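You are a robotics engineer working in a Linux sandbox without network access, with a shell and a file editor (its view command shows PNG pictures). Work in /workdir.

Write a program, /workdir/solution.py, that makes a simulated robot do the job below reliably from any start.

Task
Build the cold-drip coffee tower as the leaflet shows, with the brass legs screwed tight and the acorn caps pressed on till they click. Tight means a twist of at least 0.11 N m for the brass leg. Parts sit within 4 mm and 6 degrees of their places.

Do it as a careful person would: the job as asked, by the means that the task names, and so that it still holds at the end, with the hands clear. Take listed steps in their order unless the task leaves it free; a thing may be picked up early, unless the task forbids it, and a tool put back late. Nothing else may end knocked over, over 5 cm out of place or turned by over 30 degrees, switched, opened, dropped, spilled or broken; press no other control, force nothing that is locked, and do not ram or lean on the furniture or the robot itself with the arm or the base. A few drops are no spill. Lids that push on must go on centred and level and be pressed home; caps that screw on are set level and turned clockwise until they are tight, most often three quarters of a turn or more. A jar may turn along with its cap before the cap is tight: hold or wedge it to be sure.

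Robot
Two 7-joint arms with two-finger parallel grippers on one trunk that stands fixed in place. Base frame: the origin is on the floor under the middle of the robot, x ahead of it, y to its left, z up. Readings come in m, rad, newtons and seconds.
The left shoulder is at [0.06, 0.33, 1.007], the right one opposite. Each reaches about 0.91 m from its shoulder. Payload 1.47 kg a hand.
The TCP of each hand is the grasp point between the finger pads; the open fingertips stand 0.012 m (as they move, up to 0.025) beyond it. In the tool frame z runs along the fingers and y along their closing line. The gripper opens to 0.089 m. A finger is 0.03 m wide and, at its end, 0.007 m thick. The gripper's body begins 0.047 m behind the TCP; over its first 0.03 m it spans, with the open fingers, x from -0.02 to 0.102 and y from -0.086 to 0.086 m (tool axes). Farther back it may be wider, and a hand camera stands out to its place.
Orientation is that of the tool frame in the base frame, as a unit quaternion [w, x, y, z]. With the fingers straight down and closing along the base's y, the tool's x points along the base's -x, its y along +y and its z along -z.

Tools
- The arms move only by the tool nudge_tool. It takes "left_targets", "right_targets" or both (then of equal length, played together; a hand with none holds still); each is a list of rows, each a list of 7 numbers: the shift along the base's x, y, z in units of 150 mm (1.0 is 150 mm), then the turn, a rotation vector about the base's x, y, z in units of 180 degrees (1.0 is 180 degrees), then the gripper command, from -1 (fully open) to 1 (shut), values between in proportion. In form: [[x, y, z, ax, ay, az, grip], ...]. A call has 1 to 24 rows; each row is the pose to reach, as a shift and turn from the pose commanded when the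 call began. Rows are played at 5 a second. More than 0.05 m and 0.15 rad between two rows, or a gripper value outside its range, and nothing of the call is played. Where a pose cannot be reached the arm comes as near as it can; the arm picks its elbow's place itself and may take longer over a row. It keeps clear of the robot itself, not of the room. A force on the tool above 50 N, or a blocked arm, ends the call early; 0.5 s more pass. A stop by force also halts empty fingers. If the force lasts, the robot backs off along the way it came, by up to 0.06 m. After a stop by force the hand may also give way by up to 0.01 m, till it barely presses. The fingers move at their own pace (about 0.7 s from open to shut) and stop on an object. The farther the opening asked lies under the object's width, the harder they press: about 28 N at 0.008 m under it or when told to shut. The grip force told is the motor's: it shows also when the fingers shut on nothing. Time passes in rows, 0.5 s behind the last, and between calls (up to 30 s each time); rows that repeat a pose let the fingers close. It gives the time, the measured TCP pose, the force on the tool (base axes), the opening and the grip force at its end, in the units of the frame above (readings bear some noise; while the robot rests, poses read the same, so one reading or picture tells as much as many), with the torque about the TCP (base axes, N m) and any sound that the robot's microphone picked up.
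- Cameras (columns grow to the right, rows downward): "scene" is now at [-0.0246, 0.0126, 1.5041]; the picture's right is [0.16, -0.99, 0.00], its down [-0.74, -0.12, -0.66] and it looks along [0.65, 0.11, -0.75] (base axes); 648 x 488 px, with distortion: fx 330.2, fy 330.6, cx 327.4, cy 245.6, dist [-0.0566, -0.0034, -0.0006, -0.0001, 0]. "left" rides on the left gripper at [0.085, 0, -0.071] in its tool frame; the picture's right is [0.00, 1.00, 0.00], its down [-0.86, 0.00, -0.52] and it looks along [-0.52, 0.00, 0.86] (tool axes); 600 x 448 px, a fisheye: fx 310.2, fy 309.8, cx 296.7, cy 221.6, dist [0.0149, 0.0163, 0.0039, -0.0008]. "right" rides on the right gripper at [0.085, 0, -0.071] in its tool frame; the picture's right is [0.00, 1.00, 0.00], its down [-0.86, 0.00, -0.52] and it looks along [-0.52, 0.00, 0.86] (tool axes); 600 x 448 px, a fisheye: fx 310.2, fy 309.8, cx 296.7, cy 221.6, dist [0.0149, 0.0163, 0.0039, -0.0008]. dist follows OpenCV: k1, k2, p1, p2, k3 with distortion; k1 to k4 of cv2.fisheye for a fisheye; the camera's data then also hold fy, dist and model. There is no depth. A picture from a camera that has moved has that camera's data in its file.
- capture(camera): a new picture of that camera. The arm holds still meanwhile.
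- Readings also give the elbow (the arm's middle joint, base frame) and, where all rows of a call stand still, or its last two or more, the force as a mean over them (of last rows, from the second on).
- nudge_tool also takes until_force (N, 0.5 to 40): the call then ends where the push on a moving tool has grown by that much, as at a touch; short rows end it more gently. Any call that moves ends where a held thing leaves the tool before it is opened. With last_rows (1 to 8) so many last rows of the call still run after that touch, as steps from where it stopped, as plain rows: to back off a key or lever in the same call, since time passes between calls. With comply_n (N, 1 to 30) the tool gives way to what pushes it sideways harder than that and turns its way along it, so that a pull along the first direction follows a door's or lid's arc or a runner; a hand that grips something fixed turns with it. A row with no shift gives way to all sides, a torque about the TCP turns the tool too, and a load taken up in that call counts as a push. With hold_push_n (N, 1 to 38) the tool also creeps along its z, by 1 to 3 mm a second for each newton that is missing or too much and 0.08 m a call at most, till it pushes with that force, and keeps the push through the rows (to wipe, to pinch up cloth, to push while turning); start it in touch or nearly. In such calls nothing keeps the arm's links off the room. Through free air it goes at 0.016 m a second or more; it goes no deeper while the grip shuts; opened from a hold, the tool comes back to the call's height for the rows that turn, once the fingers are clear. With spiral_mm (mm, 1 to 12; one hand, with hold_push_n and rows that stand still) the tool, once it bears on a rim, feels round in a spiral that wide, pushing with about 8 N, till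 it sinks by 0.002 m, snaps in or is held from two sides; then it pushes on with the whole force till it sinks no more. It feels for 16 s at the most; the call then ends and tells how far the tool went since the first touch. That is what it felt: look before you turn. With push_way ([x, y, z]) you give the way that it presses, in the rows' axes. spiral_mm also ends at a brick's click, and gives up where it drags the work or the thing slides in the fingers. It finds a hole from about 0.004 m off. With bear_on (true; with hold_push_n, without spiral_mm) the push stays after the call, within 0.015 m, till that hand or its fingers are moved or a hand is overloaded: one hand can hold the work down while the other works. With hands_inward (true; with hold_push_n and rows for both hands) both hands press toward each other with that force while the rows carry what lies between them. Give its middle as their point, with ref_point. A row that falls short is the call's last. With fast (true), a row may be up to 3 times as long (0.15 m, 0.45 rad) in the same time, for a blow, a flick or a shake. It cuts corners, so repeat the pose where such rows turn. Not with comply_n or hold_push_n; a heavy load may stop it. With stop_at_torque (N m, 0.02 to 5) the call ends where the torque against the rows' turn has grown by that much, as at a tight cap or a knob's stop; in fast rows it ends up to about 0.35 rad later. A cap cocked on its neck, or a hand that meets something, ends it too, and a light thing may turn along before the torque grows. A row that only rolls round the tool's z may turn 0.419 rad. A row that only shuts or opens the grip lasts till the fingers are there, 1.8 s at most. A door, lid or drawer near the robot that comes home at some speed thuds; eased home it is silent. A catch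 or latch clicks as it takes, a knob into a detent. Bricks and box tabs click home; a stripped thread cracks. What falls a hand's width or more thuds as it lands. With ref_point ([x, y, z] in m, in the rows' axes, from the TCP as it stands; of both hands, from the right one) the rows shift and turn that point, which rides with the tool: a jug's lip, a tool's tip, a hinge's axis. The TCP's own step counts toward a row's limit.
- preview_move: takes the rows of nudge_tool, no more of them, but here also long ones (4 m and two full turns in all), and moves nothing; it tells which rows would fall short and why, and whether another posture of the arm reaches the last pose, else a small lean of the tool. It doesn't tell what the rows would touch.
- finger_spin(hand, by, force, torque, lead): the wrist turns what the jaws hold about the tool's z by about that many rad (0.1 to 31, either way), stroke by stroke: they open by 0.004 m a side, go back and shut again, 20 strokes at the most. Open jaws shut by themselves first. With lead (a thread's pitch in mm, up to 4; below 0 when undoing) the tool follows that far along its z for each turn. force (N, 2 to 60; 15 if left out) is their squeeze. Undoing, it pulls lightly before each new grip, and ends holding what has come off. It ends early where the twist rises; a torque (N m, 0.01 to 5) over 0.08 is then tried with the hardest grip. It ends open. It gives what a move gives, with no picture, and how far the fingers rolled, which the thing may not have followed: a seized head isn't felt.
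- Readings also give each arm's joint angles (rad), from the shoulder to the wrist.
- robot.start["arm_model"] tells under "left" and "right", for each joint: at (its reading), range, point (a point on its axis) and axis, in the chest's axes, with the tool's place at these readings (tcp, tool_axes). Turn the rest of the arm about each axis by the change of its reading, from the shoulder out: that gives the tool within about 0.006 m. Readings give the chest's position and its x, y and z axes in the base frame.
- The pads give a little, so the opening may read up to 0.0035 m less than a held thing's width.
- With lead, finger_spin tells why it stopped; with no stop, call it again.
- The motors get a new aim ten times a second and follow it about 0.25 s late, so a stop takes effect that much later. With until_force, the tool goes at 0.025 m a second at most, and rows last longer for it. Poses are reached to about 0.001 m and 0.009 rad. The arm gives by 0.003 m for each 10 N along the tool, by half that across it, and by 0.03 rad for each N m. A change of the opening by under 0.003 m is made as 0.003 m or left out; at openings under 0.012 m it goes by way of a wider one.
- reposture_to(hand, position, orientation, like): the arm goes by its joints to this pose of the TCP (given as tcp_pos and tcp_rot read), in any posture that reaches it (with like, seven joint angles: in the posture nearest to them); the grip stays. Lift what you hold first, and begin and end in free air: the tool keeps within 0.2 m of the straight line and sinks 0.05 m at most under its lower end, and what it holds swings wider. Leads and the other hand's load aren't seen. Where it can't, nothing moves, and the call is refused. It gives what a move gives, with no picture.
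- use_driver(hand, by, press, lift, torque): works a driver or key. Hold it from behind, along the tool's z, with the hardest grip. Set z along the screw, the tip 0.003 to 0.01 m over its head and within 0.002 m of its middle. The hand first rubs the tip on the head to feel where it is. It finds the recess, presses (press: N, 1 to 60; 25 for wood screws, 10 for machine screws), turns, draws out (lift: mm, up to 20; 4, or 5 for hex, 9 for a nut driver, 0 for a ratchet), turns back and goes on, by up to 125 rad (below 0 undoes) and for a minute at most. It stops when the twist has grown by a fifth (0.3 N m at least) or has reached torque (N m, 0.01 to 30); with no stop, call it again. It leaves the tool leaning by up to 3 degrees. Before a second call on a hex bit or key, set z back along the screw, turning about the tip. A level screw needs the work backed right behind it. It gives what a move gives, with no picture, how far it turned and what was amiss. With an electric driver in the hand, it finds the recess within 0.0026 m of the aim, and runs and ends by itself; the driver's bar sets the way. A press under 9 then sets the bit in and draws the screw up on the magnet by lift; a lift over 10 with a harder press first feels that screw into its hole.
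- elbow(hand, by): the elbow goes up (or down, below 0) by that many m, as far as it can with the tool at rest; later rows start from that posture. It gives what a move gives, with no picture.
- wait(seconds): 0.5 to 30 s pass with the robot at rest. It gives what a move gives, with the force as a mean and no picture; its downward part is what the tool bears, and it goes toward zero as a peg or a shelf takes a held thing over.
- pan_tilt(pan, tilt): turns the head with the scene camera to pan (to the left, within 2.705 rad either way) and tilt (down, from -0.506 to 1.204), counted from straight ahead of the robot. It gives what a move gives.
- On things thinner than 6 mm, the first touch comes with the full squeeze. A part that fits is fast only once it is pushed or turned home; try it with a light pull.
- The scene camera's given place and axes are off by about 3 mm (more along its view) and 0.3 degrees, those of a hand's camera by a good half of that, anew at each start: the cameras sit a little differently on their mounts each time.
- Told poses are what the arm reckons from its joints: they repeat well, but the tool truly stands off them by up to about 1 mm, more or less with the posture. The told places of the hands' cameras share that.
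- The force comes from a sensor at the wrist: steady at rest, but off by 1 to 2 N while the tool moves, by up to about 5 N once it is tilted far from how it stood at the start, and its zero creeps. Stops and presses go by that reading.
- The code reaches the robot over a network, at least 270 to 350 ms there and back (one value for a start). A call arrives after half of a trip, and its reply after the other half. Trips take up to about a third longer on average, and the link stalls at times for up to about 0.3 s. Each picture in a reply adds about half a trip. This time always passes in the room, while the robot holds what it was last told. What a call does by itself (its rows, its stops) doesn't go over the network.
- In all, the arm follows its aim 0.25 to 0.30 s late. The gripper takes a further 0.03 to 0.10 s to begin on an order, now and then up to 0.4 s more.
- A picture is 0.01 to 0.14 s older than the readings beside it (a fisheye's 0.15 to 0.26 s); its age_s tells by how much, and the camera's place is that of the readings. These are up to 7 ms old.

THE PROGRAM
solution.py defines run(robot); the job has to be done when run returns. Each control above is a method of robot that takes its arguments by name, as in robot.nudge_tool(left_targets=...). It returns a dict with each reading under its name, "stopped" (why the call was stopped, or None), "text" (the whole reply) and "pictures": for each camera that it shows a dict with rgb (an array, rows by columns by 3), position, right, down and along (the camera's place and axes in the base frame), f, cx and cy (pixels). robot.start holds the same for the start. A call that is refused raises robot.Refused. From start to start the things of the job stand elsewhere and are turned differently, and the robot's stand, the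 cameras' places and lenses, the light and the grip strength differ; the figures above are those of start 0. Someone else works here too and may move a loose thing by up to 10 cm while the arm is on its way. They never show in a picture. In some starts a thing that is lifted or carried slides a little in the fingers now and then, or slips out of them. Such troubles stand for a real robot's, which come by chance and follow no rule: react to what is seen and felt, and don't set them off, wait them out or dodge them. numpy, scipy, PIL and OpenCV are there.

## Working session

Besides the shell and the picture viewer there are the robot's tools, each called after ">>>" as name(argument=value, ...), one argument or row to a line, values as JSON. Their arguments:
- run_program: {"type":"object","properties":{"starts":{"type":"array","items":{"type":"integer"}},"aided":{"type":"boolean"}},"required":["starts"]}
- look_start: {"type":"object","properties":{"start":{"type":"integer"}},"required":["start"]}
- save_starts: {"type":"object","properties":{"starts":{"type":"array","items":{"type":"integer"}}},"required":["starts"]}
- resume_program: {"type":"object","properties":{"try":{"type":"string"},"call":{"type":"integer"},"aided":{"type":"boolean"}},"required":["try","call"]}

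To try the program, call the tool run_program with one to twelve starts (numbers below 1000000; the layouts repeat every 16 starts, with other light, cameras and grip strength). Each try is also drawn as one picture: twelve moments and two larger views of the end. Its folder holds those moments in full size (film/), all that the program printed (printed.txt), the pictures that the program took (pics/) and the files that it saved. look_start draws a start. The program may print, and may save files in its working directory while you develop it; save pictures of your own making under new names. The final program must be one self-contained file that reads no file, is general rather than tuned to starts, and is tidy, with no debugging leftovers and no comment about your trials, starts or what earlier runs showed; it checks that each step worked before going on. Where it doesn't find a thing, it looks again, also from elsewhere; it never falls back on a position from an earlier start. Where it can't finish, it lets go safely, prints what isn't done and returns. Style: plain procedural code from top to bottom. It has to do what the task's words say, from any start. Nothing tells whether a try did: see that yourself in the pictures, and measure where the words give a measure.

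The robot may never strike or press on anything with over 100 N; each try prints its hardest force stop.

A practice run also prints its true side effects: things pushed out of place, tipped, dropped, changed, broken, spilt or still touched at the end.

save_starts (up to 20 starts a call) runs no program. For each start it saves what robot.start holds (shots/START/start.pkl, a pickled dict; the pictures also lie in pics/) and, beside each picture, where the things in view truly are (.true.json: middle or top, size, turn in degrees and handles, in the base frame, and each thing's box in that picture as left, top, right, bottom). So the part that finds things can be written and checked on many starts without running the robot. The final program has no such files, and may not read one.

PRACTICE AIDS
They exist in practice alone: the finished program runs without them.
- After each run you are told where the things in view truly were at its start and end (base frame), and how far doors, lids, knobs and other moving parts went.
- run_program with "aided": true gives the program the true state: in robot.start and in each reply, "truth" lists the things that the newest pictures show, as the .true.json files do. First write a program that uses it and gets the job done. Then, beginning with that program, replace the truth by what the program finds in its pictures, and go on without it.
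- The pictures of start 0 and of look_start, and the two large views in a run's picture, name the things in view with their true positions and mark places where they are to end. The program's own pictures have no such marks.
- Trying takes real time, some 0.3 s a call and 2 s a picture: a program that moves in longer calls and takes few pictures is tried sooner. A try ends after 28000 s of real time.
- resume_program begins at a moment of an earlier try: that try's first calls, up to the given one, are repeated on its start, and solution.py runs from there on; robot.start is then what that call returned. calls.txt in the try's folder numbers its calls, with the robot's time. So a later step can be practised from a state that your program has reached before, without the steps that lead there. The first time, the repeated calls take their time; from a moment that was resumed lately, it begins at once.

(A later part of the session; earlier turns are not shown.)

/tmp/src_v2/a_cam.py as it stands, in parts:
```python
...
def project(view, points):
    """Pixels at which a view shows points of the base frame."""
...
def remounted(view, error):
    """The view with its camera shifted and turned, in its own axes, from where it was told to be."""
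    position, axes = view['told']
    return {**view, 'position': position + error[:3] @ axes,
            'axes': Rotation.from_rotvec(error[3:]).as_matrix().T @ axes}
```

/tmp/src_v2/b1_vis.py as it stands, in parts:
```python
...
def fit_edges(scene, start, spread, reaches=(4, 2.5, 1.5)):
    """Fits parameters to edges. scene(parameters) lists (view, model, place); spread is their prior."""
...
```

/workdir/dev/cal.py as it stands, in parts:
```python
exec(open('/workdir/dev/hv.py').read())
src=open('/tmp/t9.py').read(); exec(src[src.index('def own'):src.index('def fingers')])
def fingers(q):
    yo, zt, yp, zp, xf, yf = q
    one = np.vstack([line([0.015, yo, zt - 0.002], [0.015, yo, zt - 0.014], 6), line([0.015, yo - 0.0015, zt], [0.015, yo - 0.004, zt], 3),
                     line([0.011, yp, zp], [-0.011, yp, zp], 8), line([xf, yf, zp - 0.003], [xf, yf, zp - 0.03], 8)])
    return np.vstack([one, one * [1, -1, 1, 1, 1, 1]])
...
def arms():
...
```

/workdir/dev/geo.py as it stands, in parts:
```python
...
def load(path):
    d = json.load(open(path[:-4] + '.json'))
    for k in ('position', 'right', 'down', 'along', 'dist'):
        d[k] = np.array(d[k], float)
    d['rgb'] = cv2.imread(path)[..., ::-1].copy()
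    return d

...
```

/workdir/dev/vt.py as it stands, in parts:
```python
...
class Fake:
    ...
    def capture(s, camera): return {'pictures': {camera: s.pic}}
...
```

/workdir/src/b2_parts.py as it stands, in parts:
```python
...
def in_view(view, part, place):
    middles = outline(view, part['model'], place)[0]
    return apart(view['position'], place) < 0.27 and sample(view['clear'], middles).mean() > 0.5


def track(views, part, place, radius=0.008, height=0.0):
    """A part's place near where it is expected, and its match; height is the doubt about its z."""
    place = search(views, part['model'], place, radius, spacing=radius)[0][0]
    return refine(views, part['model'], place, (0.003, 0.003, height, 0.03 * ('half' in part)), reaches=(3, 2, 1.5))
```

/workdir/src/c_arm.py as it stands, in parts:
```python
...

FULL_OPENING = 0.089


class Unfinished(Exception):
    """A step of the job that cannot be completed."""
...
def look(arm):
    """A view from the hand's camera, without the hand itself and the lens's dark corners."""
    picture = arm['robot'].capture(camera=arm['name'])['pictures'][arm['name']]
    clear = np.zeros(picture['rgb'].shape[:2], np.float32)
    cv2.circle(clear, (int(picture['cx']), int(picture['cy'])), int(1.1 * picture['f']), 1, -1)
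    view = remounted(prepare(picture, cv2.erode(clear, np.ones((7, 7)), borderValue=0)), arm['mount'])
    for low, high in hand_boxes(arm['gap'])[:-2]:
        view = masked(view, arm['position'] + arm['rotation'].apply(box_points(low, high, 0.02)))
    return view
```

```bash
cd /workdir && python3 - <<'EOF'
import pickle,re,numpy as np
M=pickle.load(open('runs/021_start29/meta.pkl','rb')); L={}
for l in open('runs/021_start29/log.txt'):
    p=l.split()
    if p and p[0].isdigit() and p[1]!='capture' and p[2] in 'lr': L[int(p[0])]=np.array(p[3:6],float)
d=[np.array(m['read'][m['cam']+'_tcp_pos'])*1000-L[m['n']-1] for m in M if m['cam']!='scene' and m['n']-1 in L]
print(np.abs(d).max(0),np.std(d,0))
EOF
python3 - <<'EOF'
def sub(path, old, new):
    s = open(path).read(); assert s.count(old) == 1, (path, old[:60], s.count(old)); open(path, 'w').write(s.replace(old, new))
import os; os.chdir('/workdir')
sub('src/c_arm.py', '''FULL_OPENING = 0.089
''', '''FULL_OPENING = 0.089
CAMERA_PLACE = np.array([0.085, 0, -0.071])
CAMERA_AXES = np.array([[0, 1, 0], [-0.8561, 0, -0.5168], [-0.5168, 0, 0.8561]])
''')
sub('src/c_arm.py', '''    picture = arm['robot'].capture(camera=arm['name'])['pictures'][arm['name']]
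''', '''    picture = dict(arm['robot'].capture(camera=arm['name'])['pictures'][arm['name']])
    picture['position'] = arm['position'] + arm['rotation'].apply(CAMERA_PLACE)
    picture['right'], picture['down'], picture['along'] = arm['rotation'].apply(CAMERA_AXES)
''')
EOF
cat > /tmp/t11.py <<'EOF'
exec(open('/workdir/dev/cal.py').read())
def fit2(views, own, things, mount, reaches, rot):
    seen = [[i for i, view in enumerate(views) if in_view(view, part, place)] for part, place in things]
    FM=fingers(q)
    def scene(values):
        moved = [remounted(view, values[:6]) for view in views]
        return [(remounted(v,values[:6]),FM,Z) for v in own]+[(moved[i], part['model'], place + [dx, dy, 0, turn])
                for (part, place), indices, (dx, dy, turn) in zip(things, seen, values[6:].reshape(-1, 3)) for i in indices]
    spread = [0.002, 0.002, 0.003, rot, rot, rot] + [0.005, 0.005, 0.03] * len(things)
    return fit_edges(scene, [*mount, *np.zeros(3 * len(things))], spread, reaches)[:6]
out={}
for d in arms():
    f=fit_edges(lambda p:[(remounted(v,p),fingers(q),Z) for v in d['own'][:4]],np.zeros(6),[0.002]*3+[0.002]*3,(10,7,4,2.5,1.5))
    vs=[remounted(v,f) for v in d['views']]
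    things=[(p,track([v for v in vs if in_view(v,p,pl)] or vs,p,pl)[0]) for p,pl in d['things']]
    a=fit2(d['views'],[],things,f,(4,3,2,1.5),0.0013)
    b=fit2(d['views'],d['own'][:4],things,f,(4,3,2,1.5),0.002)
    tip=np.array([[0,0,0.01]]); v=d['own'][0]
    px=(project(remounted(v,f),tip)-project(remounted(v,a),tip))[0]
    print(d['run'],d['name'][0],(f*1000).round(1),(a*1000).round(1),(b*1000).round(1),px.round(1))
    out[d['run'],d['name']]=np.r_[f,a,b,px/1000]
X=np.array(list(out.values()))*1000
print(X.mean(0).round(2),'\n',X.std(0).round(2),'\n f-a',(X[:,:6]-X[:,6:12]).std(0).round(2))
pickle.dump(out,open('/tmp/mounts.pkl','wb'))
EOF
time python3 /tmp/t11.py
```

```text
[1.13686838e-13 1.13686838e-13 2.27373675e-13] [5.31739707e-14 2.67675752e-14 7.36729117e-14]
019_start16 l [-0.5 -0.4  0.2 -1.4  0.3 -0.1] [-0.2  0.2  0.8 -0.8  0.4 -1.3] [-0.8 -0.6  0.4 -4.   2.2 -0.8] [0.8 0.7]
019_start16 r [ 2.4 -1.1 -2.4 -1.1 -0.  -1.5] [ 2.3 -0.6 -2.3 -3.4  1.9 -0.8] [ 2.  -1.7 -2.2 -7.7  3.1 -0.3] [0.3 2.1]
019_start17 l [ 1.   0.5 -1.2 -1.4 -0.1 -1.2] [ 0.8  1.6 -1.4 -0.5  1.7 -2.7] [ 0.7  0.1 -1.1 -6.3  1.9 -2.5] [0.1 2.7]
019_start17 r [-0.8 -0.8  1.8 -1.7 -0.  -0.1] [-1.7 -0.1  2.6  1.2  5.7 -1.2] [-1.8 -0.6  2.2 -1.1  6.6 -1.4] [-0.5  0.4]
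019_start18 l [ 1.8 -0.5 -1.8 -1.4  1.8  2. ] [ 1.6  0.3 -1.  -2.1  5.6 -0.8] [ 0.9 -1.1 -1.4 -7.8  8.6 -0.6] [0.8 1.6]
019_start18 r [ 0.8 -2.7 -7.1 -1.6 -0.  -0.1] [ 1.  -2.2 -6.  -1.8  1.5 -2. ] [ 0.8 -2.7 -6.1 -3.7  2.2 -1.8] [1.1 0.6]
019_start20 l [-0.3 -0.4 -4.6 -0.8  1.2  3.2] [-0.3  1.  -4.6  0.4  3.   2.3] [-0.9 -0.8 -4.4 -6.2  5.9  3.4] [0.7 3.1]
019_start20 r [-0.  -1.8 -4.1 -1.5  0.3 -0.7] [-0.1 -1.3 -3.1 -0.4  2.8 -0.3] [-0.5 -1.9 -3.8 -3.   4.2 -0. ] [0.5 0.4]
019_start21 l [-1.6 -0.5 -2.8 -1.5  0.6 -1.8] [-1.5 -0.2 -1.7 -2.6  1.3 -1.8] [-1.6 -0.7 -2.1 -4.7  1.1 -1.7] [0.3 0.5]
019_start21 r [ 1.2  0.4 -0.3 -1.6  0.6  1.6] [ 1.1  0.8  0.3 -1.3  3.3  0.9] [ 0.7  0.1 -0.  -4.4  4.7  1.5] [0.6 0.7]
019_start22 l [-0.3  0.9 -0.2 -1.7  0.8  2.5] [ 0.1  1.7  0.4 -0.4  1.2  2.4] [-0.8  0.6  0.  -4.8  4.5  2.8] [1.2 1.4]
019_start22 r [ 2.3 -1.7 -3.2 -1.5 -0.2 -1.8] [ 2.   0.  -3.7 -0.8  0.4  1. ] [ 1.8 -0.7 -3.5 -3.7  1.5  1.6] [-0.8  4.4]
019_start23 l [ 1.8 -0.6 -4.9 -1.6  0.4 -0.5] [ 1.7 -0.1 -3.8 -1.1  0.8 -0.7] [ 1.7 -0.8 -4.3 -4.3  0.7 -0.5] [-0.   0.3]
019_start23 r [ 1.6 -0.5  0.  -1.8  1.   2.2] [ 1.8 -0.1  0.  -2.9  1.1  3.4] [ 1.5 -0.7  0.2 -5.2  2.3  3.8] [0.6 1.2]
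020_start17 l [ 1.   0.6 -1.1 -1.3 -0.2 -1.3] [ 1.1  1.8 -1.4 -0.1  0.2 -3.1] [ 0.7  0.2 -1.1 -6.3  1.5 -2.7] [0.6 2.9]
020_start17 r [-0.9 -0.8  1.9 -1.8  0.2  0. ] [-1.2 -0.3  2.4  0.2  4.3 -1.6] [-1.8 -0.7  2.1 -1.4  6.8 -1. ] [0.5 0.3]
020_start20 l [-0.3 -0.4 -4.6 -0.9  1.4  3.1] [-0.2  0.7 -4.6 -0.8  2.4  3.1] [-0.7 -0.8 -4.4 -6.7  4.6  4.3] [0.7 2.8]
020_start20 r [-0.  -1.8 -4.2 -1.5  0.2 -0.6] [-0.1 -1.4 -3.5 -0.5  3.4 -2.9] [-0.7 -1.9 -3.9 -2.7  5.7 -2.2] [1.  0.4]
020_start24 l [ 1.3 -1.8 -0.9 -1.1  0.7  0.7] [ 1.5 -1.6 -0.  -4.  -0.4  0.5] [ 1.1 -2.4 -0.4 -7.3  1.4  0.3] [0.4 0.8]
020_start24 r [-0.1 -2.1  2.9 -1.6 -0.   0. ] [ 0.  -2.   3.3 -5.6  0.7  2.1] [-0.3 -2.7  3.2 -8.7  1.8  2.3] [0.5 1.3]
020_start29 l [-0.8 -2.  -3.5 -0.5 -0.  -1.4] [-0.9 -1.2 -2.4  0.8 -0.1 -0.7] [-0.8 -2.3 -3.  -4.1 -0.8 -1.5] [-0.3  0.8]
020_start29 r [ 0.6 -1.4 -1.3 -1.1 -0.2  0. ] [ 0.9 -0.6  0.6 -2.1 -0.3  0.3] [ 1.2 -1.5  0.2 -4.6 -0.8  0.2] [0.6 0.9]
021_start29 l [-0.9 -2.1 -3.5 -0.7  0.2 -1.3] [-0.6 -1.3 -2.5  0.2 -1.2 -2.2] [-0.8 -2.4 -3.1 -4.4 -0.4 -2.3] [0.4 0.8]
021_start29 r [ 0.6 -1.4 -1.3 -1.1 -0.2 -0. ] [ 0.7 -0.6  0.3 -1.4  0.7 -0.6] [ 1.  -1.4 -0.  -4.2  0.5 -0.3] [0.6 1.1]
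[ 0.41 -0.94 -1.92 -1.34  0.35  0.13  0.42 -0.22 -1.31 -1.24  1.68 -0.29  0.11 -1.15 -1.53 -4.88  2.9   0.02  0.45  1.35] 
 [1.09 0.95 2.38 0.35 0.55 1.5  1.12 1.11 2.39 1.56 1.78 1.85 1.16 0.94 2.35 1.9  2.49 2.03 0.47 1.07] 
 f-a [0.26 0.38 0.57 1.55 1.66 1.31]
real	0m54.965s
user	1m12.687s
sys	0m0.282s
```

```bash
cd /workdir && ls && wc -l src/*.py dev/*.py && cat src/a_cam.py src/b1_vis.py
```

```text
dev
pics
runs
shots
solution.py
src
start0
v
   66 src/a_cam.py
  172 src/b1_vis.py
  128 src/b2_parts.py
  182 src/c_arm.py
  126 src/d_plan.py
  327 src/e_handle.py
  243 src/f_steps.py
    8 dev/build.py
   19 dev/cal.py
   70 dev/geo.py
   32 dev/held.py
   35 dev/hv.py
   13 dev/m1.py
   15 dev/m2.py
    9 dev/m3.py
   17 dev/m4.py
  187 dev/mech.py
   60 dev/mot.py
   16 dev/moved.py
   14 dev/odd.py
   64 dev/proxy.py
   64 dev/vt.py
 1867 total
"""Builds the cold-drip coffee tower of the leaflet with both arms.

Lengths are in metres and angles in radians, in the robot's base frame. The
place of a part is [x, y, z of its foot, yaw].
"""
import cv2
import numpy as np
from scipy.spatial.transform import Rotation

UP = np.array([0.0, 0.0, 1.0])


# ---------------------------------------------------------------- geometry

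def wrap(angle, period=2 * np.pi):
    return (angle + period / 2) % period - period / 2


def direction(angle):
    return np.array([np.cos(angle), np.sin(angle)])


def turned(xy, angle):
    c, s = np.cos(angle), np.sin(angle)
    return np.array([c * xy[0] - s * xy[1], s * xy[0] + c * xy[1]])


def apart(a, b):
    """Distance in the horizontal plane."""
    return float(np.hypot(a[0] - b[0], a[1] - b[1]))


def project(view, points):
    """Pixels at which a view shows points of the base frame."""
    q = (points - view['position']) @ view['axes'].T
    k = view['dist']
    if view['model'] == 'fisheye':
        r = np.hypot(q[..., 0], q[..., 1]) + 1e-9
        t = np.arctan2(r, q[..., 2])
        t2 = np.minimum(t * t, 2.5)
        s = t * (1 + t2 * (k[0] + t2 * (k[1] + t2 * (k[2] + t2 * k[3])))) / r
        x, y = q[..., 0] * s, q[..., 1] * s
    else:
        depth = np.maximum(q[..., 2], 1e-3)
        a, b = q[..., 0] / depth, q[..., 1] / depth
        r2 = np.minimum(a * a + b * b, 3.0)
        s = 1 + r2 * (k[0] + r2 * (k[1] + r2 * k[4]))
        x = a * s + 2 * k[2] * a * b + k[3] * (r2 + 2 * a * a)
        y = b * s + k[2] * (r2 + 2 * b * b) + 2 * k[3] * a * b
    return np.stack([view['f'] * x + view['cx'], view['fy'] * y + view['cy']], -1)


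def sample(image, pixels):
    """Bilinear values of an image at an array of pixels; zero outside it."""
    flat = pixels.reshape(-1, 2).astype(np.float32)
    grid = np.pad(flat, ((0, -len(flat) % 1024), (0, 0))).reshape(-1, 1024, 2)
    values = cv2.remap(image, grid, None, cv2.INTER_LINEAR)
    values = values.reshape(-1, *image.shape[2:])[:len(flat)]
    return values.reshape(*pixels.shape[:-1], *image.shape[2:])


def remounted(view, error):
    """The view with its camera shifted and turned, in its own axes, from where it was told to be."""
    position, axes = view['told']
    return {**view, 'position': position + error[:3] @ axes,
            'axes': Rotation.from_rotvec(error[3:]).as_matrix().T @ axes}

# ------------------------------------------------------------- edge models
# A model is an array of short edge pieces, each a pair of points
# (x, y, z, u, v, w): x, y, z in the part's own axes, and an offset from there
# that faces the camera: u level towards it, v level across, w up in the picture.

def pieces(points):
    points = np.asarray(points, float)
    return np.stack([points[:-1], points[1:]], 1)


def rim(radius, z, at=(0, 0), arc=(-180, 180), count=None):
    """A level circle; the arc is counted in degrees from the side nearest the camera."""
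    count = count or int(np.clip(radius * 1300, 12, 48) * (arc[1] - arc[0]) / 360)
    return pieces([[*at, z, radius * np.cos(a), radius * np.sin(a), 0]
                   for a in np.radians(np.linspace(*arc, count + 1))])


def flanks(radius, low, high, at=(0, 0)):
    """Both outlines of an upright cylinder."""
    heights = np.linspace(low, high, max(3, int((high - low) / 0.006) + 1))
    return np.vstack([pieces([[*at, z, 0, v, 0] for z in heights]) for v in (-radius, radius)])


def dome(radius, z):
    """The upper outline of a ball."""
    return pieces([[0, 0, z, 0, radius * np.cos(a), radius * np.sin(a)]
                   for a in np.linspace(0, np.pi, 13)])


def oblong(half_x, half_y, z, count=14):
    corners = np.array([[1, 1], [-1, 1], [-1, -1], [1, -1], [1, 1]]) * [half_x, half_y]
    return np.vstack([pieces([[*(a + (b - a) * t), z, 0, 0, 0] for t in np.linspace(0.03, 0.97, count + 1)])
                      for a, b in zip(corners[:-1], corners[1:])])


def placed(model, at, z):
    return model + [at[0], at[1], z, 0, 0, 0]


def outline(view, model, places):
    """Middles and unit normals, in the picture, of a model's pieces at each of the places."""
    places = np.atleast_2d(places)[:, :, None, None]
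    x, y, z, u, v, w = np.moveaxis(model, -1, 0)
    c, s = np.cos(places[:, 3]), np.sin(places[:, 3])
    px, py, pz = places[:, 0] + c * x - s * y, places[:, 1] + s * x + c * y, places[:, 2] + z
    dx, dy, dz = view['position'][0] - px, view['position'][1] - py, view['position'][2] - pz
    level = np.hypot(dx, dy) + 1e-9
    dx, dy, far = dx / level, dy / level, np.hypot(level, dz)
    u = u - w * dz / far
    points = np.stack([px + u * dx - v * dy, py + u * dy + v * dx, pz + w * level / far], -1)
    pixels = project(view, points)
    along = pixels[:, :, 1] - pixels[:, :, 0]
    along /= np.linalg.norm(along, axis=-1, keepdims=True) + 1e-9
    return pixels.mean(2), np.stack([-along[..., 1], along[..., 0]], -1)


# ------------------------------------------------------------------ seeing

FAINT = 0.3


def prepare(picture, clear=None):
    """A picture with its colour gradients and a field of edge directions."""
    image = np.sqrt(picture['rgb'].astype(np.float32) + 8)
    image = cv2.GaussianBlur(image * (11 / np.percentile(image, 70)), (0, 0), 0.7)
    gx = cv2.Sobel(image, cv2.CV_32F, 1, 0, scale=1 / 8)
    gy = cv2.Sobel(image, cv2.CV_32F, 0, 1, scale=1 / 8)
    xx, yy, xy = (gx * gx).sum(2), (gy * gy).sum(2), (gx * gy).sum(2)
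    if clear is None:
        clear = np.ones(xx.shape, np.float32)
    field = np.dstack([xx - yy, 2 * xy]) * (clear / (xx + yy + FAINT ** 2))[..., None]
    axes = np.array([picture['right'], picture['down'], picture['along']])
    return {**picture, 'axes': axes, 'told': (np.array(picture['position']), axes),
            'gx': gx, 'gy': gy, 'field': field, 'clear': clear}


def match(views, model, places, blur=0.0):
    """How well the edges of the views agree with a model at each place, up to 1."""
    places = np.atleast_2d(places)
    total, seen = np.zeros(len(places)), np.zeros(len(places))
    for view in views:
        field = cv2.GaussianBlur(view['field'], (0, 0), blur) if blur else view['field']
        image = np.dstack([field, view['clear']])
        for i in range(0, len(places), 2000):
            middle, n = outline(view, model, places[i:i + 2000])
            f = sample(image, middle)
            total[i:i + 2000] += (f[..., 0] * (n[..., 0] ** 2 - n[..., 1] ** 2)
                                  + f[..., 1] * 2 * n[..., 0] * n[..., 1]).sum(1)
            seen[i:i + 2000] += f[..., 2].sum(1)
    return total / np.maximum(seen, 0.55 * len(model) * len(views) ** 0.5)


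def nearest_edges(view, model, place, reach):
    """For each piece, the edge pixel that lies across from it, its normal and a weight."""
    middle, normal = (a[0] for a in outline(view, model, place))
    steps = np.arange(-reach, reach + 0.01, 0.25)
    pixels = middle[:, None] + steps[None, :, None] * normal[:, None]
    gx, gy = sample(view['gx'], pixels), sample(view['gy'], pixels)
    nx, ny = normal[:, 0, None, None], normal[:, 1, None, None]
    across = np.linalg.norm(gx * nx + gy * ny, axis=-1)
    along = np.linalg.norm(gy * nx - gx * ny, axis=-1)
    smooth = cv2.GaussianBlur(across, (9, 1), 1.6, borderType=cv2.BORDER_REPLICATE)
    inner = smooth[:, 1:-1]
    peak = (inner > smooth[:, :-2]) & (inner >= smooth[:, 2:]) & (across > 1.5 * along)[:, 1:-1]
    merit = peak * np.sqrt(inner) * np.exp(-0.7 * (steps[1:-1] / reach) ** 2)
    rows, best = np.arange(len(model)), merit.argmax(1) + 1
    before, top, after = (smooth[rows, best + k] for k in (-1, 0, 1))
    offset = steps[best] + 0.125 * np.clip((after - before) / (2 * top - before - after + 1e-9), -1, 1)
    weight = (merit.max(1) > 0) * top ** 2 / (top ** 2 + FAINT ** 2) * (sample(view['clear'], middle) > 0.99)
    return middle + offset[:, None] * normal, normal, weight


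def fit_edges(scene, start, spread, reaches=(4, 2.5, 1.5)):
    """Fits parameters to edges. scene(parameters) lists (view, model, place); spread is their prior."""
    start, spread = np.array(start, float), np.array(spread, float)
    free = np.eye(len(start))[spread > 0] * spread
    steps = np.zeros(len(free))

    def middles(trial):
        return np.vstack([outline(*item)[0][0] for item in scene(start + trial @ free)])

    for reach in reaches:
        edges = [nearest_edges(*item, reach) for item in scene(start + steps @ free)]
        points, normals, weights = (np.concatenate(column) for column in zip(*edges))
        here = middles(steps)
        gaps = ((points - here) * normals).sum(1)
        slopes = np.stack([((middles(steps + 0.01 * unit) - here) * normals).sum(1) * 100
                           for unit in np.eye(len(free))], 1)
        change, trust = np.zeros(len(free)), weights
        for _ in range(8):
            change = np.linalg.solve((slopes.T * trust) @ slopes + 0.25 * np.eye(len(free)),
                                     (slopes.T * trust) @ gaps - 0.25 * steps)
            trust = weights / (1 + ((gaps - slopes @ change) / (0.3 * reach)) ** 2)
        steps = steps + change
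    return start + steps @ free


def refine(views, model, place, spread=(0.005, 0.005, 0, 0), **options):
    """The place near the given one that fits best, and its match."""
    place = fit_edges(lambda p: [(view, model, p) for view in views], place, spread, **options)
    return place, float(match(views, model, place)[0])


def grid_around(place, radius, step):
    line = np.arange(-int(radius / step), int(radius / step) + 1) * step
    x, y = np.meshgrid(line, line)
    inside = x * x + y * y <= radius * radius * 1.01
    return np.asarray(place, float) + np.stack([x[inside], y[inside], 0 * x[inside], 0 * x[inside]], 1)


def search(views, model, around, radius, count=1, spacing=0.012):
    """The best places of a model within a radius, as (place, match), best first."""
    distance = min(np.linalg.norm(view['position'] - around[:3] - model[..., 2].mean() * UP) for view in views)
    step = np.clip(distance / 110, 0.001, 0.004)
    places = grid_around(around, radius, step)
    scores = match(views, model, places, blur=1.3)
    found = []
    for _ in range(count + 3):
        best = places[scores.argmax()]
        scores[np.hypot(*(places - best)[:, :2].T) < spacing] = -1
        near = grid_around(best, 1.5 * step, step / 3)
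        found.append(refine(views, model, near[match(views, model, near).argmax()], reaches=(2, 1.5)))
        if scores.max() < 0:
            break
    found.sort(key=lambda item: -item[1])
    kept = []
    for place, score in found:
        if all(apart(place, other) > spacing for other, _ in kept):
            kept.append((place, score))
    return kept[:count]
```

```bash
cd /workdir && cat src/b2_parts.py
```

```text
# ------------------------------------------------------------------- parts

TABLE = 0.755
TRAY = 0.761
CORNERS = np.array([[1, 1], [-1, 1], [-1, -1], [1, -1]]) * [0.058, 0.048]
NEAR_SIDE, FAR_SIDE = (-85, 85), (95, 265)


def at_corners(model, z=0.0):
    return np.vstack([placed(model, corner, z) for corner in CORNERS])


def pin(low, high):
    return np.vstack([rim(0.0037, high - 0.001, arc=FAR_SIDE, count=8), flanks(0.0039, low + 0.003, high - 0.002)])


def rod(bare, shoulder, top):
    return np.vstack([flanks(0.0088, bare, shoulder), rim(0.009, shoulder, arc=(-140, 140), count=16),
                      pin(shoulder, top)])


def held_rod(bare, shoulder, top):
    return np.vstack([rim(0.0088, 0, arc=(-70, 70), count=10), flanks(0.0088, 0.002, bare)[::3],
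                      rim(0.009, shoulder, arc=(-140, 140), count=20), pin(shoulder, top),
                      rim(0.003, top, arc=NEAR_SIDE, count=8)])


def shelf(hole, corner):
    return np.vstack([oblong(0.075, 0.065, 0.012), rim(hole, 0.012), at_corners(corner)])


def pin_top(height):
    return np.vstack([pin(0.012, height), rim(0.003, height)])


# level: where the foot stands at first; seat: where it stands in the tower; depth: how far it goes in;
# slack: how far off that height a touch still counts as home; tip: height of the fingertips over the foot
# in the grip; width and opening: of the jaws, shut and open; held, fitted: models for these states.
RING = np.vstack([rim(0.0417, 0.0285), rim(0.039, 0.0285)])
BORE = rim(0.0047, 0.012)
BASE = dict(name='base', level=TABLE, half=(0.085, 0.075), height=0.031, core=RING,
            model=np.vstack([oblong(0.0841, 0.0741, 0.024, count=24), RING, at_corners(rim(0.002, 0.031))]))
LEG = dict(name='brass leg', level=TRAY, radius=0.009, height=0.142, seat=0.783, depth=0.003, slack=0.0023,
           tip=0.080, width=0.018, opening=0.040, model=rod(0.04, 0.110, 0.142), held=held_rod(0.07, 0.110, 0.142))
CARAFE = dict(name='carafe', level=TRAY, radius=0.036, height=0.080, seat=0.779, depth=0.005, slack=0.012,
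              tip=0.063, width=0.052, opening=0.074,
              model=np.vstack([rim(0.0267, 0.08), rim(0.023, 0.08), rim(0.0268, 0.0645, arc=(-70, 70)),
                               rim(0.036, 0.049, arc=NEAR_SIDE), rim(0.036, 0, arc=(-70, 70))]))
WIDE = dict(name='wide-hole shelf', level=0.779, half=(0.075, 0.065), height=0.012, seat=0.889, depth=0.032,
            slack=0.008, tip=0.001, width=0.039, opening=0.054, core=rim(0.026, 0.012),
            model=shelf(0.026, BORE), fitted=shelf(0.026, pin_top(0.032)))
CUP = dict(name='grounds cup', level=TRAY, radius=0.032, height=0.068, seat=0.879, depth=0.022, slack=0.012,
           tip=0.042, width=0.050, opening=0.072,
           model=np.vstack([rim(0.0254, 0.068), rim(0.0222, 0.068), rim(0.032, 0.022, arc=(-110, 110)),
                            rim(0.025, 0.026, arc=NEAR_SIDE)]))
FILTER = dict(name='stem filter', level=TRAY, radius=0.018, height=0.082, seat=0.883, depth=0.065, slack=0.015,
              tip=0.069, width=0.0135, opening=0.036,
              model=np.vstack([rim(0.018, 0.005), rim(0.0066, 0.081, arc=FAR_SIDE, count=10),
                               rim(0.0066, 0.069, arc=NEAR_SIDE, count=10), flanks(0.0066, 0.07, 0.08)]))
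POST = dict(name='black post', level=TRAY, radius=0.009, height=0.116, seat=0.901, depth=0.020, slack=0.010,
            tip=0.055, width=0.018, opening=0.040, model=rod(0.035, 0.095, 0.116), held=held_rod(0.045, 0.095, 0.116))
NARROW = dict(name='narrow-hole shelf', level=0.779, half=(0.075, 0.065), height=0.012, seat=0.996, depth=0.021,
              slack=0.008, tip=0.001, width=0.0473, opening=0.061, core=rim(0.0177, 0.012),
              model=shelf(0.0177, BORE), fitted=shelf(0.0177, pin_top(0.021)))
CAP = dict(name='acorn cap', level=TRAY, radius=0.009, height=0.021, seat=1.0095, depth=0.0075, slack=0.004,
           tip=0.0025, width=0.017, opening=0.034,
           model=np.vstack([dome(0.0085, 0.012), flanks(0.0086, 0.001, 0.012),
                            rim(0.0086, 0, arc=NEAR_SIDE, count=10)]))
TANK = dict(name='drip tank', level=TRAY, radius=0.036, height=0.100, seat=0.984, depth=0.024, slack=0.012,
            tip=0.072, width=0.072, opening=0.089,
            model=np.vstack([rim(0.0364, 0.1), rim(0.0334, 0.1), rim(0.036, 0.0216), rim(0.0167, 0.0234)]))
LID = dict(name='lid', level=TRAY, radius=0.037, height=0.033, seat=1.076, depth=0.008, slack=0.012,
           tip=0.016, width=0.017, opening=0.040,
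           model=np.vstack([rim(0.0372, 0.014, arc=FAR_SIDE), rim(0.0372, 0.011, arc=NEAR_SIDE), rim(0.0063, 0.033)]))
GOOD_MATCH = 0.42
FAIR_MATCH = 0.3
WEAK_MATCH = 0.22


def find(views, part, around, radius, count=1):
    """Up to count places of a part within a radius, as (place, match), best first."""
    if 'core' not in part:
        return search(views, part['model'], around, radius, count)
    found = []
    for place, _ in search(views, part['core'], around, radius, count + 2):
        places = place + np.outer(np.arange(0, np.pi, 0.012) - place[3], [0, 0, 0, 1])
        best = places[match(views, part['model'], places, blur=1.0).argmax()]
        found.append(refine(views, part['model'], best, spread=(0.005, 0.005, 0, 0.03)))
    return sorted(found, key=lambda item: -item[1])[:count]


def find_trays(view):
    """The corners of the two teal trays, the left one first."""
    step = 0.004
    x, y = np.meshgrid(np.arange(0.25, 1.05, step), np.arange(-0.8, 0.8, step))
    colour = sample(view['rgb'].astype(np.float32), project(view, np.dstack([x, y, 0 * x + TRAY])))
    red, green, blue = np.moveaxis(colour + 4, -1, 0)
    teal = ((green > 1.12 * red) & (blue > 1.05 * red)).astype(np.uint8)
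    teal = cv2.morphologyEx(teal, cv2.MORPH_CLOSE, np.ones((3, 3)))
    contours = cv2.findContours(teal, cv2.RETR_EXTERNAL, cv2.CHAIN_APPROX_SIMPLE)[0]
    boxes = sorted((cv2.minAreaRect(c) for c in contours), key=lambda box: -box[1][0] * box[1][1])[:2]
    trays = [cv2.boxPoints(box) * step + [x.min(), y.min()] for box in boxes if min(box[1]) * step > 0.15]
    return sorted(trays, key=lambda corners: -corners[:, 1].mean())


def fit_mount(views, things, mount, reaches):
    """The camera's mounting error that makes its views agree about the (part, place) things."""
    seen = [[i for i, view in enumerate(views) if in_view(view, part, place)] for part, place in things]

    def scene(values):
        moved = [remounted(view, values[:6]) for view in views]
        return [(moved[i], part['model'], place + [dx, dy, 0, turn])
                for (part, place), indices, (dx, dy, turn) in zip(things, seen, values[6:].reshape(-1, 3))
                for i in indices]

    spread = [0.002, 0.002, 0.003, 0.0013, 0.0013, 0.0013] + [0.005, 0.005, 0.03] * len(things)
    return fit_edges(scene, [*mount, *np.zeros(3 * len(things))], spread, reaches)[:6]


def in_view(view, part, place):
    middles = outline(view, part['model'], place)[0]
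    return apart(view['position'], place) < 0.27 and sample(view['clear'], middles).mean() > 0.5


def track(views, part, place, radius=0.008, height=0.0):
    """A part's place near where it is expected, and its match; height is the doubt about its z."""
    place = search(views, part['model'], place, radius, spacing=radius)[0][0]
    return refine(views, part['model'], place, (0.003, 0.003, height, 0.03 * ('half' in part)), reaches=(3, 2, 1.5))
```

```bash
cd /workdir && cat src/c_arm.py src/d_plan.py
```

```text
# ------------------------------------------------------------------ moving

FULL_OPENING = 0.089
CAMERA_PLACE = np.array([0.085, 0, -0.071])
CAMERA_AXES = np.array([[0, 1, 0], [-0.8561, 0, -0.5168], [-0.5168, 0, 0.8561]])


class Unfinished(Exception):
    """A step of the job that cannot be completed."""


class Slipped(Exception):
    """The held part has left its place in the fingers."""


def aim(heading, tilt=0.0):
    """Fingers down and the camera towards the heading; the tilt swings the fingertips that way."""
    return Rotation.from_euler('xyz', [np.pi, -tilt, heading])


def bearing(arm, point):
    return float(np.arctan2(point[1] - arm['shoulder'][1], point[0] - arm['shoulder'][0]))


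def fingertip(gap):
    """How far the fingertips stand beyond the TCP."""
    return np.sqrt(0.055 ** 2 - (gap / 2 - 0.009) ** 2) - 0.030


def tip_depth(gap, tilt):
    """How far the lowest corner of the fingers hangs below the TCP."""
    return fingertip(gap) * np.cos(tilt) + 0.015 * abs(np.sin(tilt))


def hand_boxes(gap):
    """Fingers, knuckles, links, body and camera as (low corner, high corner) in tool axes."""
    tip, y = fingertip(gap), gap / 2
    half = [([-0.015, y, tip - 0.04], [0.015, y + 0.011, tip]),
            ([-0.018, y + 0.003, tip - 0.075], [0.018, y + 0.026, tip - 0.036]),
            ([-0.018, min(y + 0.006, 0.022), -0.09], [0.018, max(0.06, y + 0.04), tip - 0.068])]
    other = [([a[0], -b[1], a[2]], [b[0], -a[1], b[2]]) for a, b in half]
    return half + other + [([-0.021, -0.05, -0.08], [0.037, 0.05, -0.047]),
                           ([-0.038, -0.062, -0.16], [0.038, 0.062, -0.077]),
                           ([0.06, -0.024, -0.1], [0.103, 0.024, -0.05])]


def box_points(low, high, spacing):
    lines = [np.linspace(a, b, 2 + int((b - a) / spacing)) for a, b in zip(low, high)]
    return np.stack(np.meshgrid(*lines), -1).reshape(-1, 3)


def in_reach(arm, pose):
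    axis = aim(*pose[3:]).apply(UP)
    to_shoulder = arm['shoulder'] - (pose[:3] - 0.247 * axis)
    along = to_shoulder @ axis
    return np.hypot(along, np.linalg.norm(to_shoulder - along * axis) - 0.076) < 0.630


def leaning(arm, pose):
    """The pose with just enough tilt to be in reach."""
    for tilt in np.arange(pose[4], 1.0, 0.02):
        if in_reach(arm, np.append(pose[:4], tilt)):
            return np.append(pose[:4], tilt)
    raise Unfinished(f"the {arm['name']} arm cannot reach {np.round(pose[:3], 2)}")


def new_arm(robot, name):
    side = 1 if name == 'left' else -1
    arm = {'robot': robot, 'name': name, 'side': side, 'shoulder': np.array([0.06, 0.33 * side, 1.007]),
           'mount': np.zeros(6), 'opening': FULL_OPENING, 'held': None, 'load': np.zeros((0, 3)),
           'heard': ''}
    note(arm, robot.start)
    accept_pose(arm)
    return arm


def note(arm, reply):
    name = arm['name']
    arm.update(position=np.array(reply[name + '_tcp_pos']),
               rotation=Rotation.from_quat(np.roll(reply[name + '_tcp_rot'], -1)),
               force=np.array(reply[name + '_contact_force']), twist=reply[name + '_wrist_torque'][2],
               gap=reply[name + '_finger_gap'], wrist=reply[name + '_joint angles'][6],
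               stopped=reply.get('stopped'), text=reply.get('text', ''))
    arm['heard'] += ''.join(line for line in arm['text'].splitlines() if line.startswith('heard'))


def accept_pose(arm):
    """Takes the measured pose as the commanded one. The heading counts the wrist's whole turn."""
    x, y, z = arm['rotation'].as_matrix().T
    rough = bearing(arm, arm['position']) + arm['side'] * arm['wrist']
    heading = rough + wrap(np.arctan2(y[0], -y[1]) - rough)
    arm.update(goal=arm['position'], goal_rotation=arm['rotation'], heading=heading,
               tilt=float(np.arctan2(x[2], -z[2])))


def play(arm, poses, **options):
    """One call of nudge_tool with a row for each pose; True if it ran to its end."""
    grip = float(np.clip(1 - 2 * arm['opening'] / FULL_OPENING, -1, 1))
    rows = [[*((pose[:3] - arm['goal']) / 0.15).tolist(),
             *((aim(*pose[3:]) * arm['goal_rotation'].inv()).as_rotvec() / np.pi).tolist(), grip]
            for pose in poses]
    note(arm, arm['robot'].nudge_tool(**{arm['name'] + '_targets': rows}, **options))
    last = poses[-1]
    arm.update(goal=last[:3], goal_rotation=aim(*last[3:]), heading=last[3], tilt=last[4])
    complete = not arm['stopped'] and 'out of reach' not in arm['text']
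    if not complete or 'hold_push_n' in options:
        accept_pose(arm)
    return complete


def pose_of(arm):
    return np.array([*arm['goal'], arm['heading'], arm['tilt']])


def follow(arm, poses, step=0.04, turn=0.14, rest=0, **options):
    """Moves in straight lines through (x, y, z, heading, tilt) poses; True if it got to the last."""
    rows, start = [], pose_of(arm)
    for end in poses:
        way = end - start
        count = int(np.ceil(max(np.linalg.norm(way[:3]) / step, np.linalg.norm(way[3:]) / turn, 1e-6)))
        rows += list(np.linspace(start, end, count + 1)[1:])
        start = end
    rows += [start] * rest
    return all(play(arm, batch, **options) for batch in np.array_split(rows, int(np.ceil(len(rows) / 21))))


def shifted(arm, x=0.0, y=0.0, z=0.0, heading=0.0):
    return pose_of(arm) + [x, y, z, heading, 0]


def travel(arm, poses, rest=0, **options):
    """A move through free air, after which the readings correct the reckoned command."""
    if not follow(arm, poses, rest=rest, **options):
        if 'left the tool' in arm['text']:
            raise Slipped
        raise Unfinished(f"the {arm['name']} arm was stopped: {arm['stopped'] or 'out of reach'}")
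    if rest:
        error = arm['position'] - arm['goal']
        lag = (arm['rotation'] * arm['goal_rotation'].inv()).as_rotvec()
        arm['goal'] = arm['goal'] + error * (1.0 if np.linalg.norm(error) > 0.0013 else 0.3)
        arm['goal_rotation'] = Rotation.from_rotvec(0.5 * lag) * arm['goal_rotation']


def settle(arm, pose):
    """Moves to a pose and trims it to within a millimetre."""
    travel(arm, [pose], step=0.02, rest=2)
    if np.linalg.norm(arm['position'] - pose[:3]) > 0.0009:
        travel(arm, [pose], rest=1)


def feel(arm, pose, force=4, step=0.002):
    """Moves gently towards a pose; True if something was touched on the way."""
    touched = not follow(arm, [pose], step=step, until_force=force)
    if touched and 'left the tool' in arm['text']:
        raise Slipped
    return touched


def jaws(arm, opening):
    arm['opening'] = opening
    follow(arm, [pose_of(arm)])


def masked(view, points):
    """The view without what a convex body with these points hides."""
    hidden = np.zeros(view['clear'].shape, np.uint8)
    cv2.fillConvexPoly(hidden, cv2.convexHull(project(view, points).astype(np.int32)), 1)
    clear = view['clear'] * (1 - hidden)
    return {**view, 'clear': clear, 'field': view['field'] * clear[..., None]}


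def look(arm):
    """A view from the hand's camera, without the hand itself and the lens's dark corners."""
    picture = dict(arm['robot'].capture(camera=arm['name'])['pictures'][arm['name']])
    picture['position'] = arm['position'] + arm['rotation'].apply(CAMERA_PLACE)
    picture['right'], picture['down'], picture['along'] = arm['rotation'].apply(CAMERA_AXES)
    clear = np.zeros(picture['rgb'].shape[:2], np.float32)
    cv2.circle(clear, (int(picture['cx']), int(picture['cy'])), int(1.1 * picture['f']), 1, -1)
    view = remounted(prepare(picture, cv2.erode(clear, np.ones((7, 7)), borderValue=0)), arm['mount'])
    for low, high in hand_boxes(arm['gap'])[:-2]:
        view = masked(view, arm['position'] + arm['rotation'].apply(box_points(low, high, 0.02)))
    return view
# ------------------------------------------------------------ keeping clear
# A thing is {'part', 'place', 'built'}. A solid is a column on the table:
# (place, half sizes, rounding radius, z of its top).

def solid_of(thing):
    part, place = thing['part'], thing['place']
    return place, np.array(part.get('half', (0, 0))), part.get('radius', 0), place[2] + part['height']


def tray_solid(corners, top):
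    side, end = corners[1] - corners[0], corners[2] - corners[1]
    place = np.array([*corners.mean(0), TABLE, np.arctan2(side[1], side[0])])
    return place, np.array([np.linalg.norm(side), np.linalg.norm(end)]) / 2, 0, top


def solids(world, but=None):
    return world['fixtures'] + [solid_of(thing) for thing in world['things'] if thing is not but]


def aside(points, solid):
    """How far points lie beside a solid."""
    place, half, radius, _ = solid
    local = np.abs(turned((points[:, :2] - place[:2]).T, -place[3]).T) - half
    return np.linalg.norm(np.maximum(local, 0), axis=1) + np.minimum(local.max(1), 0) - radius


def ground(world, place):
    """The height of the tray or table under a place."""
    return TRAY if any(aside(place[None], tray_solid(corners, TRAY))[0] < 0 for corners in world['trays']) else TABLE


def hull_points(part, place):
    if 'half' in part:
        flat = box_points([-part['half'][0], -part['half'][1], 0], [*part['half'], 0], 0.015)[:, :2]
    else:
        flat = part['radius'] * np.vstack([direction(np.arange(12) * np.pi / 6).T, [0, 0]])
    flat = place[:2] + turned(flat.T, place[3]).T
    return np.vstack([np.c_[flat, np.full(len(flat), place[2] + z)] for z in (0, part['height'])])


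def hand_points(gap):
    return np.vstack([box_points(low, high, 0.014) for low, high in hand_boxes(gap)])


def crowding(points, pose, columns):
    """How much the hand at a pose lacks of a comfortable distance from the solids."""
    points = pose[:3] + aim(*pose[3:]).apply(points)
    rooms = [np.maximum(aside(points, solid), points[:, 2] - solid[3]).min()
             for solid in columns if apart(solid[0], pose) < 0.35]
    return sum(max(0, 0.012 - room) + 10 * max(0, -room) for room in rooms)


def safe_height(points, pose, columns, margin=0.015):
    """The lowest z of the TCP at which the hand and its load pass over everything."""
    points = aim(*pose[3:]).apply(points) + [*pose[:2], 0]
    height = TRAY + margin - points[:, 2].min()
    for solid in columns:
        near = aside(points, solid) < margin
        if near.any():
            height = max(height, solid[3] + margin - points[near, 2].min())
    return height


def go(arm, world, end, rest=2):
    """Goes over everything in the way to a pose, or to the lowest safe height above it."""
    start, end = pose_of(arm), np.array(end, float)
    points = np.vstack([hand_points(arm['gap']), hand_points(max(arm['opening'], arm['gap'])), arm['load']])
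    columns = solids(world, arm['held'])
    count = 2 + int(max(apart(start, end) / 0.03, np.linalg.norm(end[3:] - start[3:]) / 0.13))
    poses = np.linspace(start, end, count)
    need = np.array([safe_height(points, pose, columns) for pose in poses])
    last = np.append(end[:2], [max(end[2], need[-1]), *end[3:]])
    need = np.max([need, np.r_[need[0], need[:-1]], np.r_[need[1:], need[-1]], poses[:, 2]], 0)
    poses[:, 2] = np.minimum(np.maximum.accumulate(need), np.maximum.accumulate(need[::-1])[::-1])
    travel(arm, [leaning(arm, pose) for pose in [*poses, last]], rest=rest)


def over(arm, xy, z, turn=0.0, tilt=0.0):
    return np.array([xy[0], xy[1], z, bearing(arm, xy) + turn, tilt])


def park(arm, world):
    arm['opening'] = FULL_OPENING if arm['held'] is None and arm['gap'] < 0.005 else arm['opening']
    go(arm, world, over(arm, [0.40, 0.42 * arm['side']], 1.1), rest=0)


def grips(arm, part, place, tilt):
    """Ways to hold a part that stands at a place, as (kind, pose); one kind is one hold on the part."""
    z = place[2] + part['tip'] + tip_depth(part['width'], tilt)
    if 'half' not in part:
        return [(0, over(arm, place, z, turn, tilt)) for turn in np.arange(-8, 9) * 0.2]
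    ways = []
    for across in place[3] + np.array([0.5, -0.5]) * np.pi:
        xy = place[:2] - (part['half'][1] - part['width'] / 2) * direction(across)
        for side in (1, -1):
            ways.append((side, over(arm, xy, z, wrap(across + side * np.pi / 2 - bearing(arm, xy)), tilt)))
    return [way for way in ways if tilt == 0 and abs(way[1][3] - bearing(arm, way[1])) < 2.5]


def plan_carry(arm, world, thing, seat):
    """The poses in which to take a thing and to set it on its seat, with the same tilt and hold."""
    part, columns = thing['part'], solids(world, thing)
    points = hand_points(part['opening'])

    def ranked(place, tilt, lift):
        ways = []
        for kind, pose in grips(arm, part, place, tilt):
            if in_reach(arm, pose) and in_reach(arm, pose + [0, 0, lift, 0, 0]):
                turn = abs(pose[3] - bearing(arm, pose))
                ways.append((kind, pose, turn * (0.15 + tilt) + 60 * crowding(points, pose, columns)))
        return ways

    plans = []
    for tilt in np.arange(0, 0.85, 0.05):
        if plans and tilt > min(plan[0] for plan in plans):
            break
        settings = ranked(seat, tilt, part['depth'] + 0.015)
        plans += [(tilt + cost + more, take, put) for kind, take, cost in ranked(thing['place'], tilt, 0.04)
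                  for same, put, more in settings if kind == same]
    if not plans:
        raise Unfinished(f"the {part['name']} or its seat is out of reach")
    cost, take, put = min(plans, key=lambda plan: plan[0])
    dbg('plan', part['name'], cost, 'take', take, 'put', put, 'turns', take[3] - bearing(arm, take), put[3] - bearing(arm, put))
    if cost > 5:
        raise Unfinished(f"there is no room for the hand at the {part['name']}")
    return take, put
```

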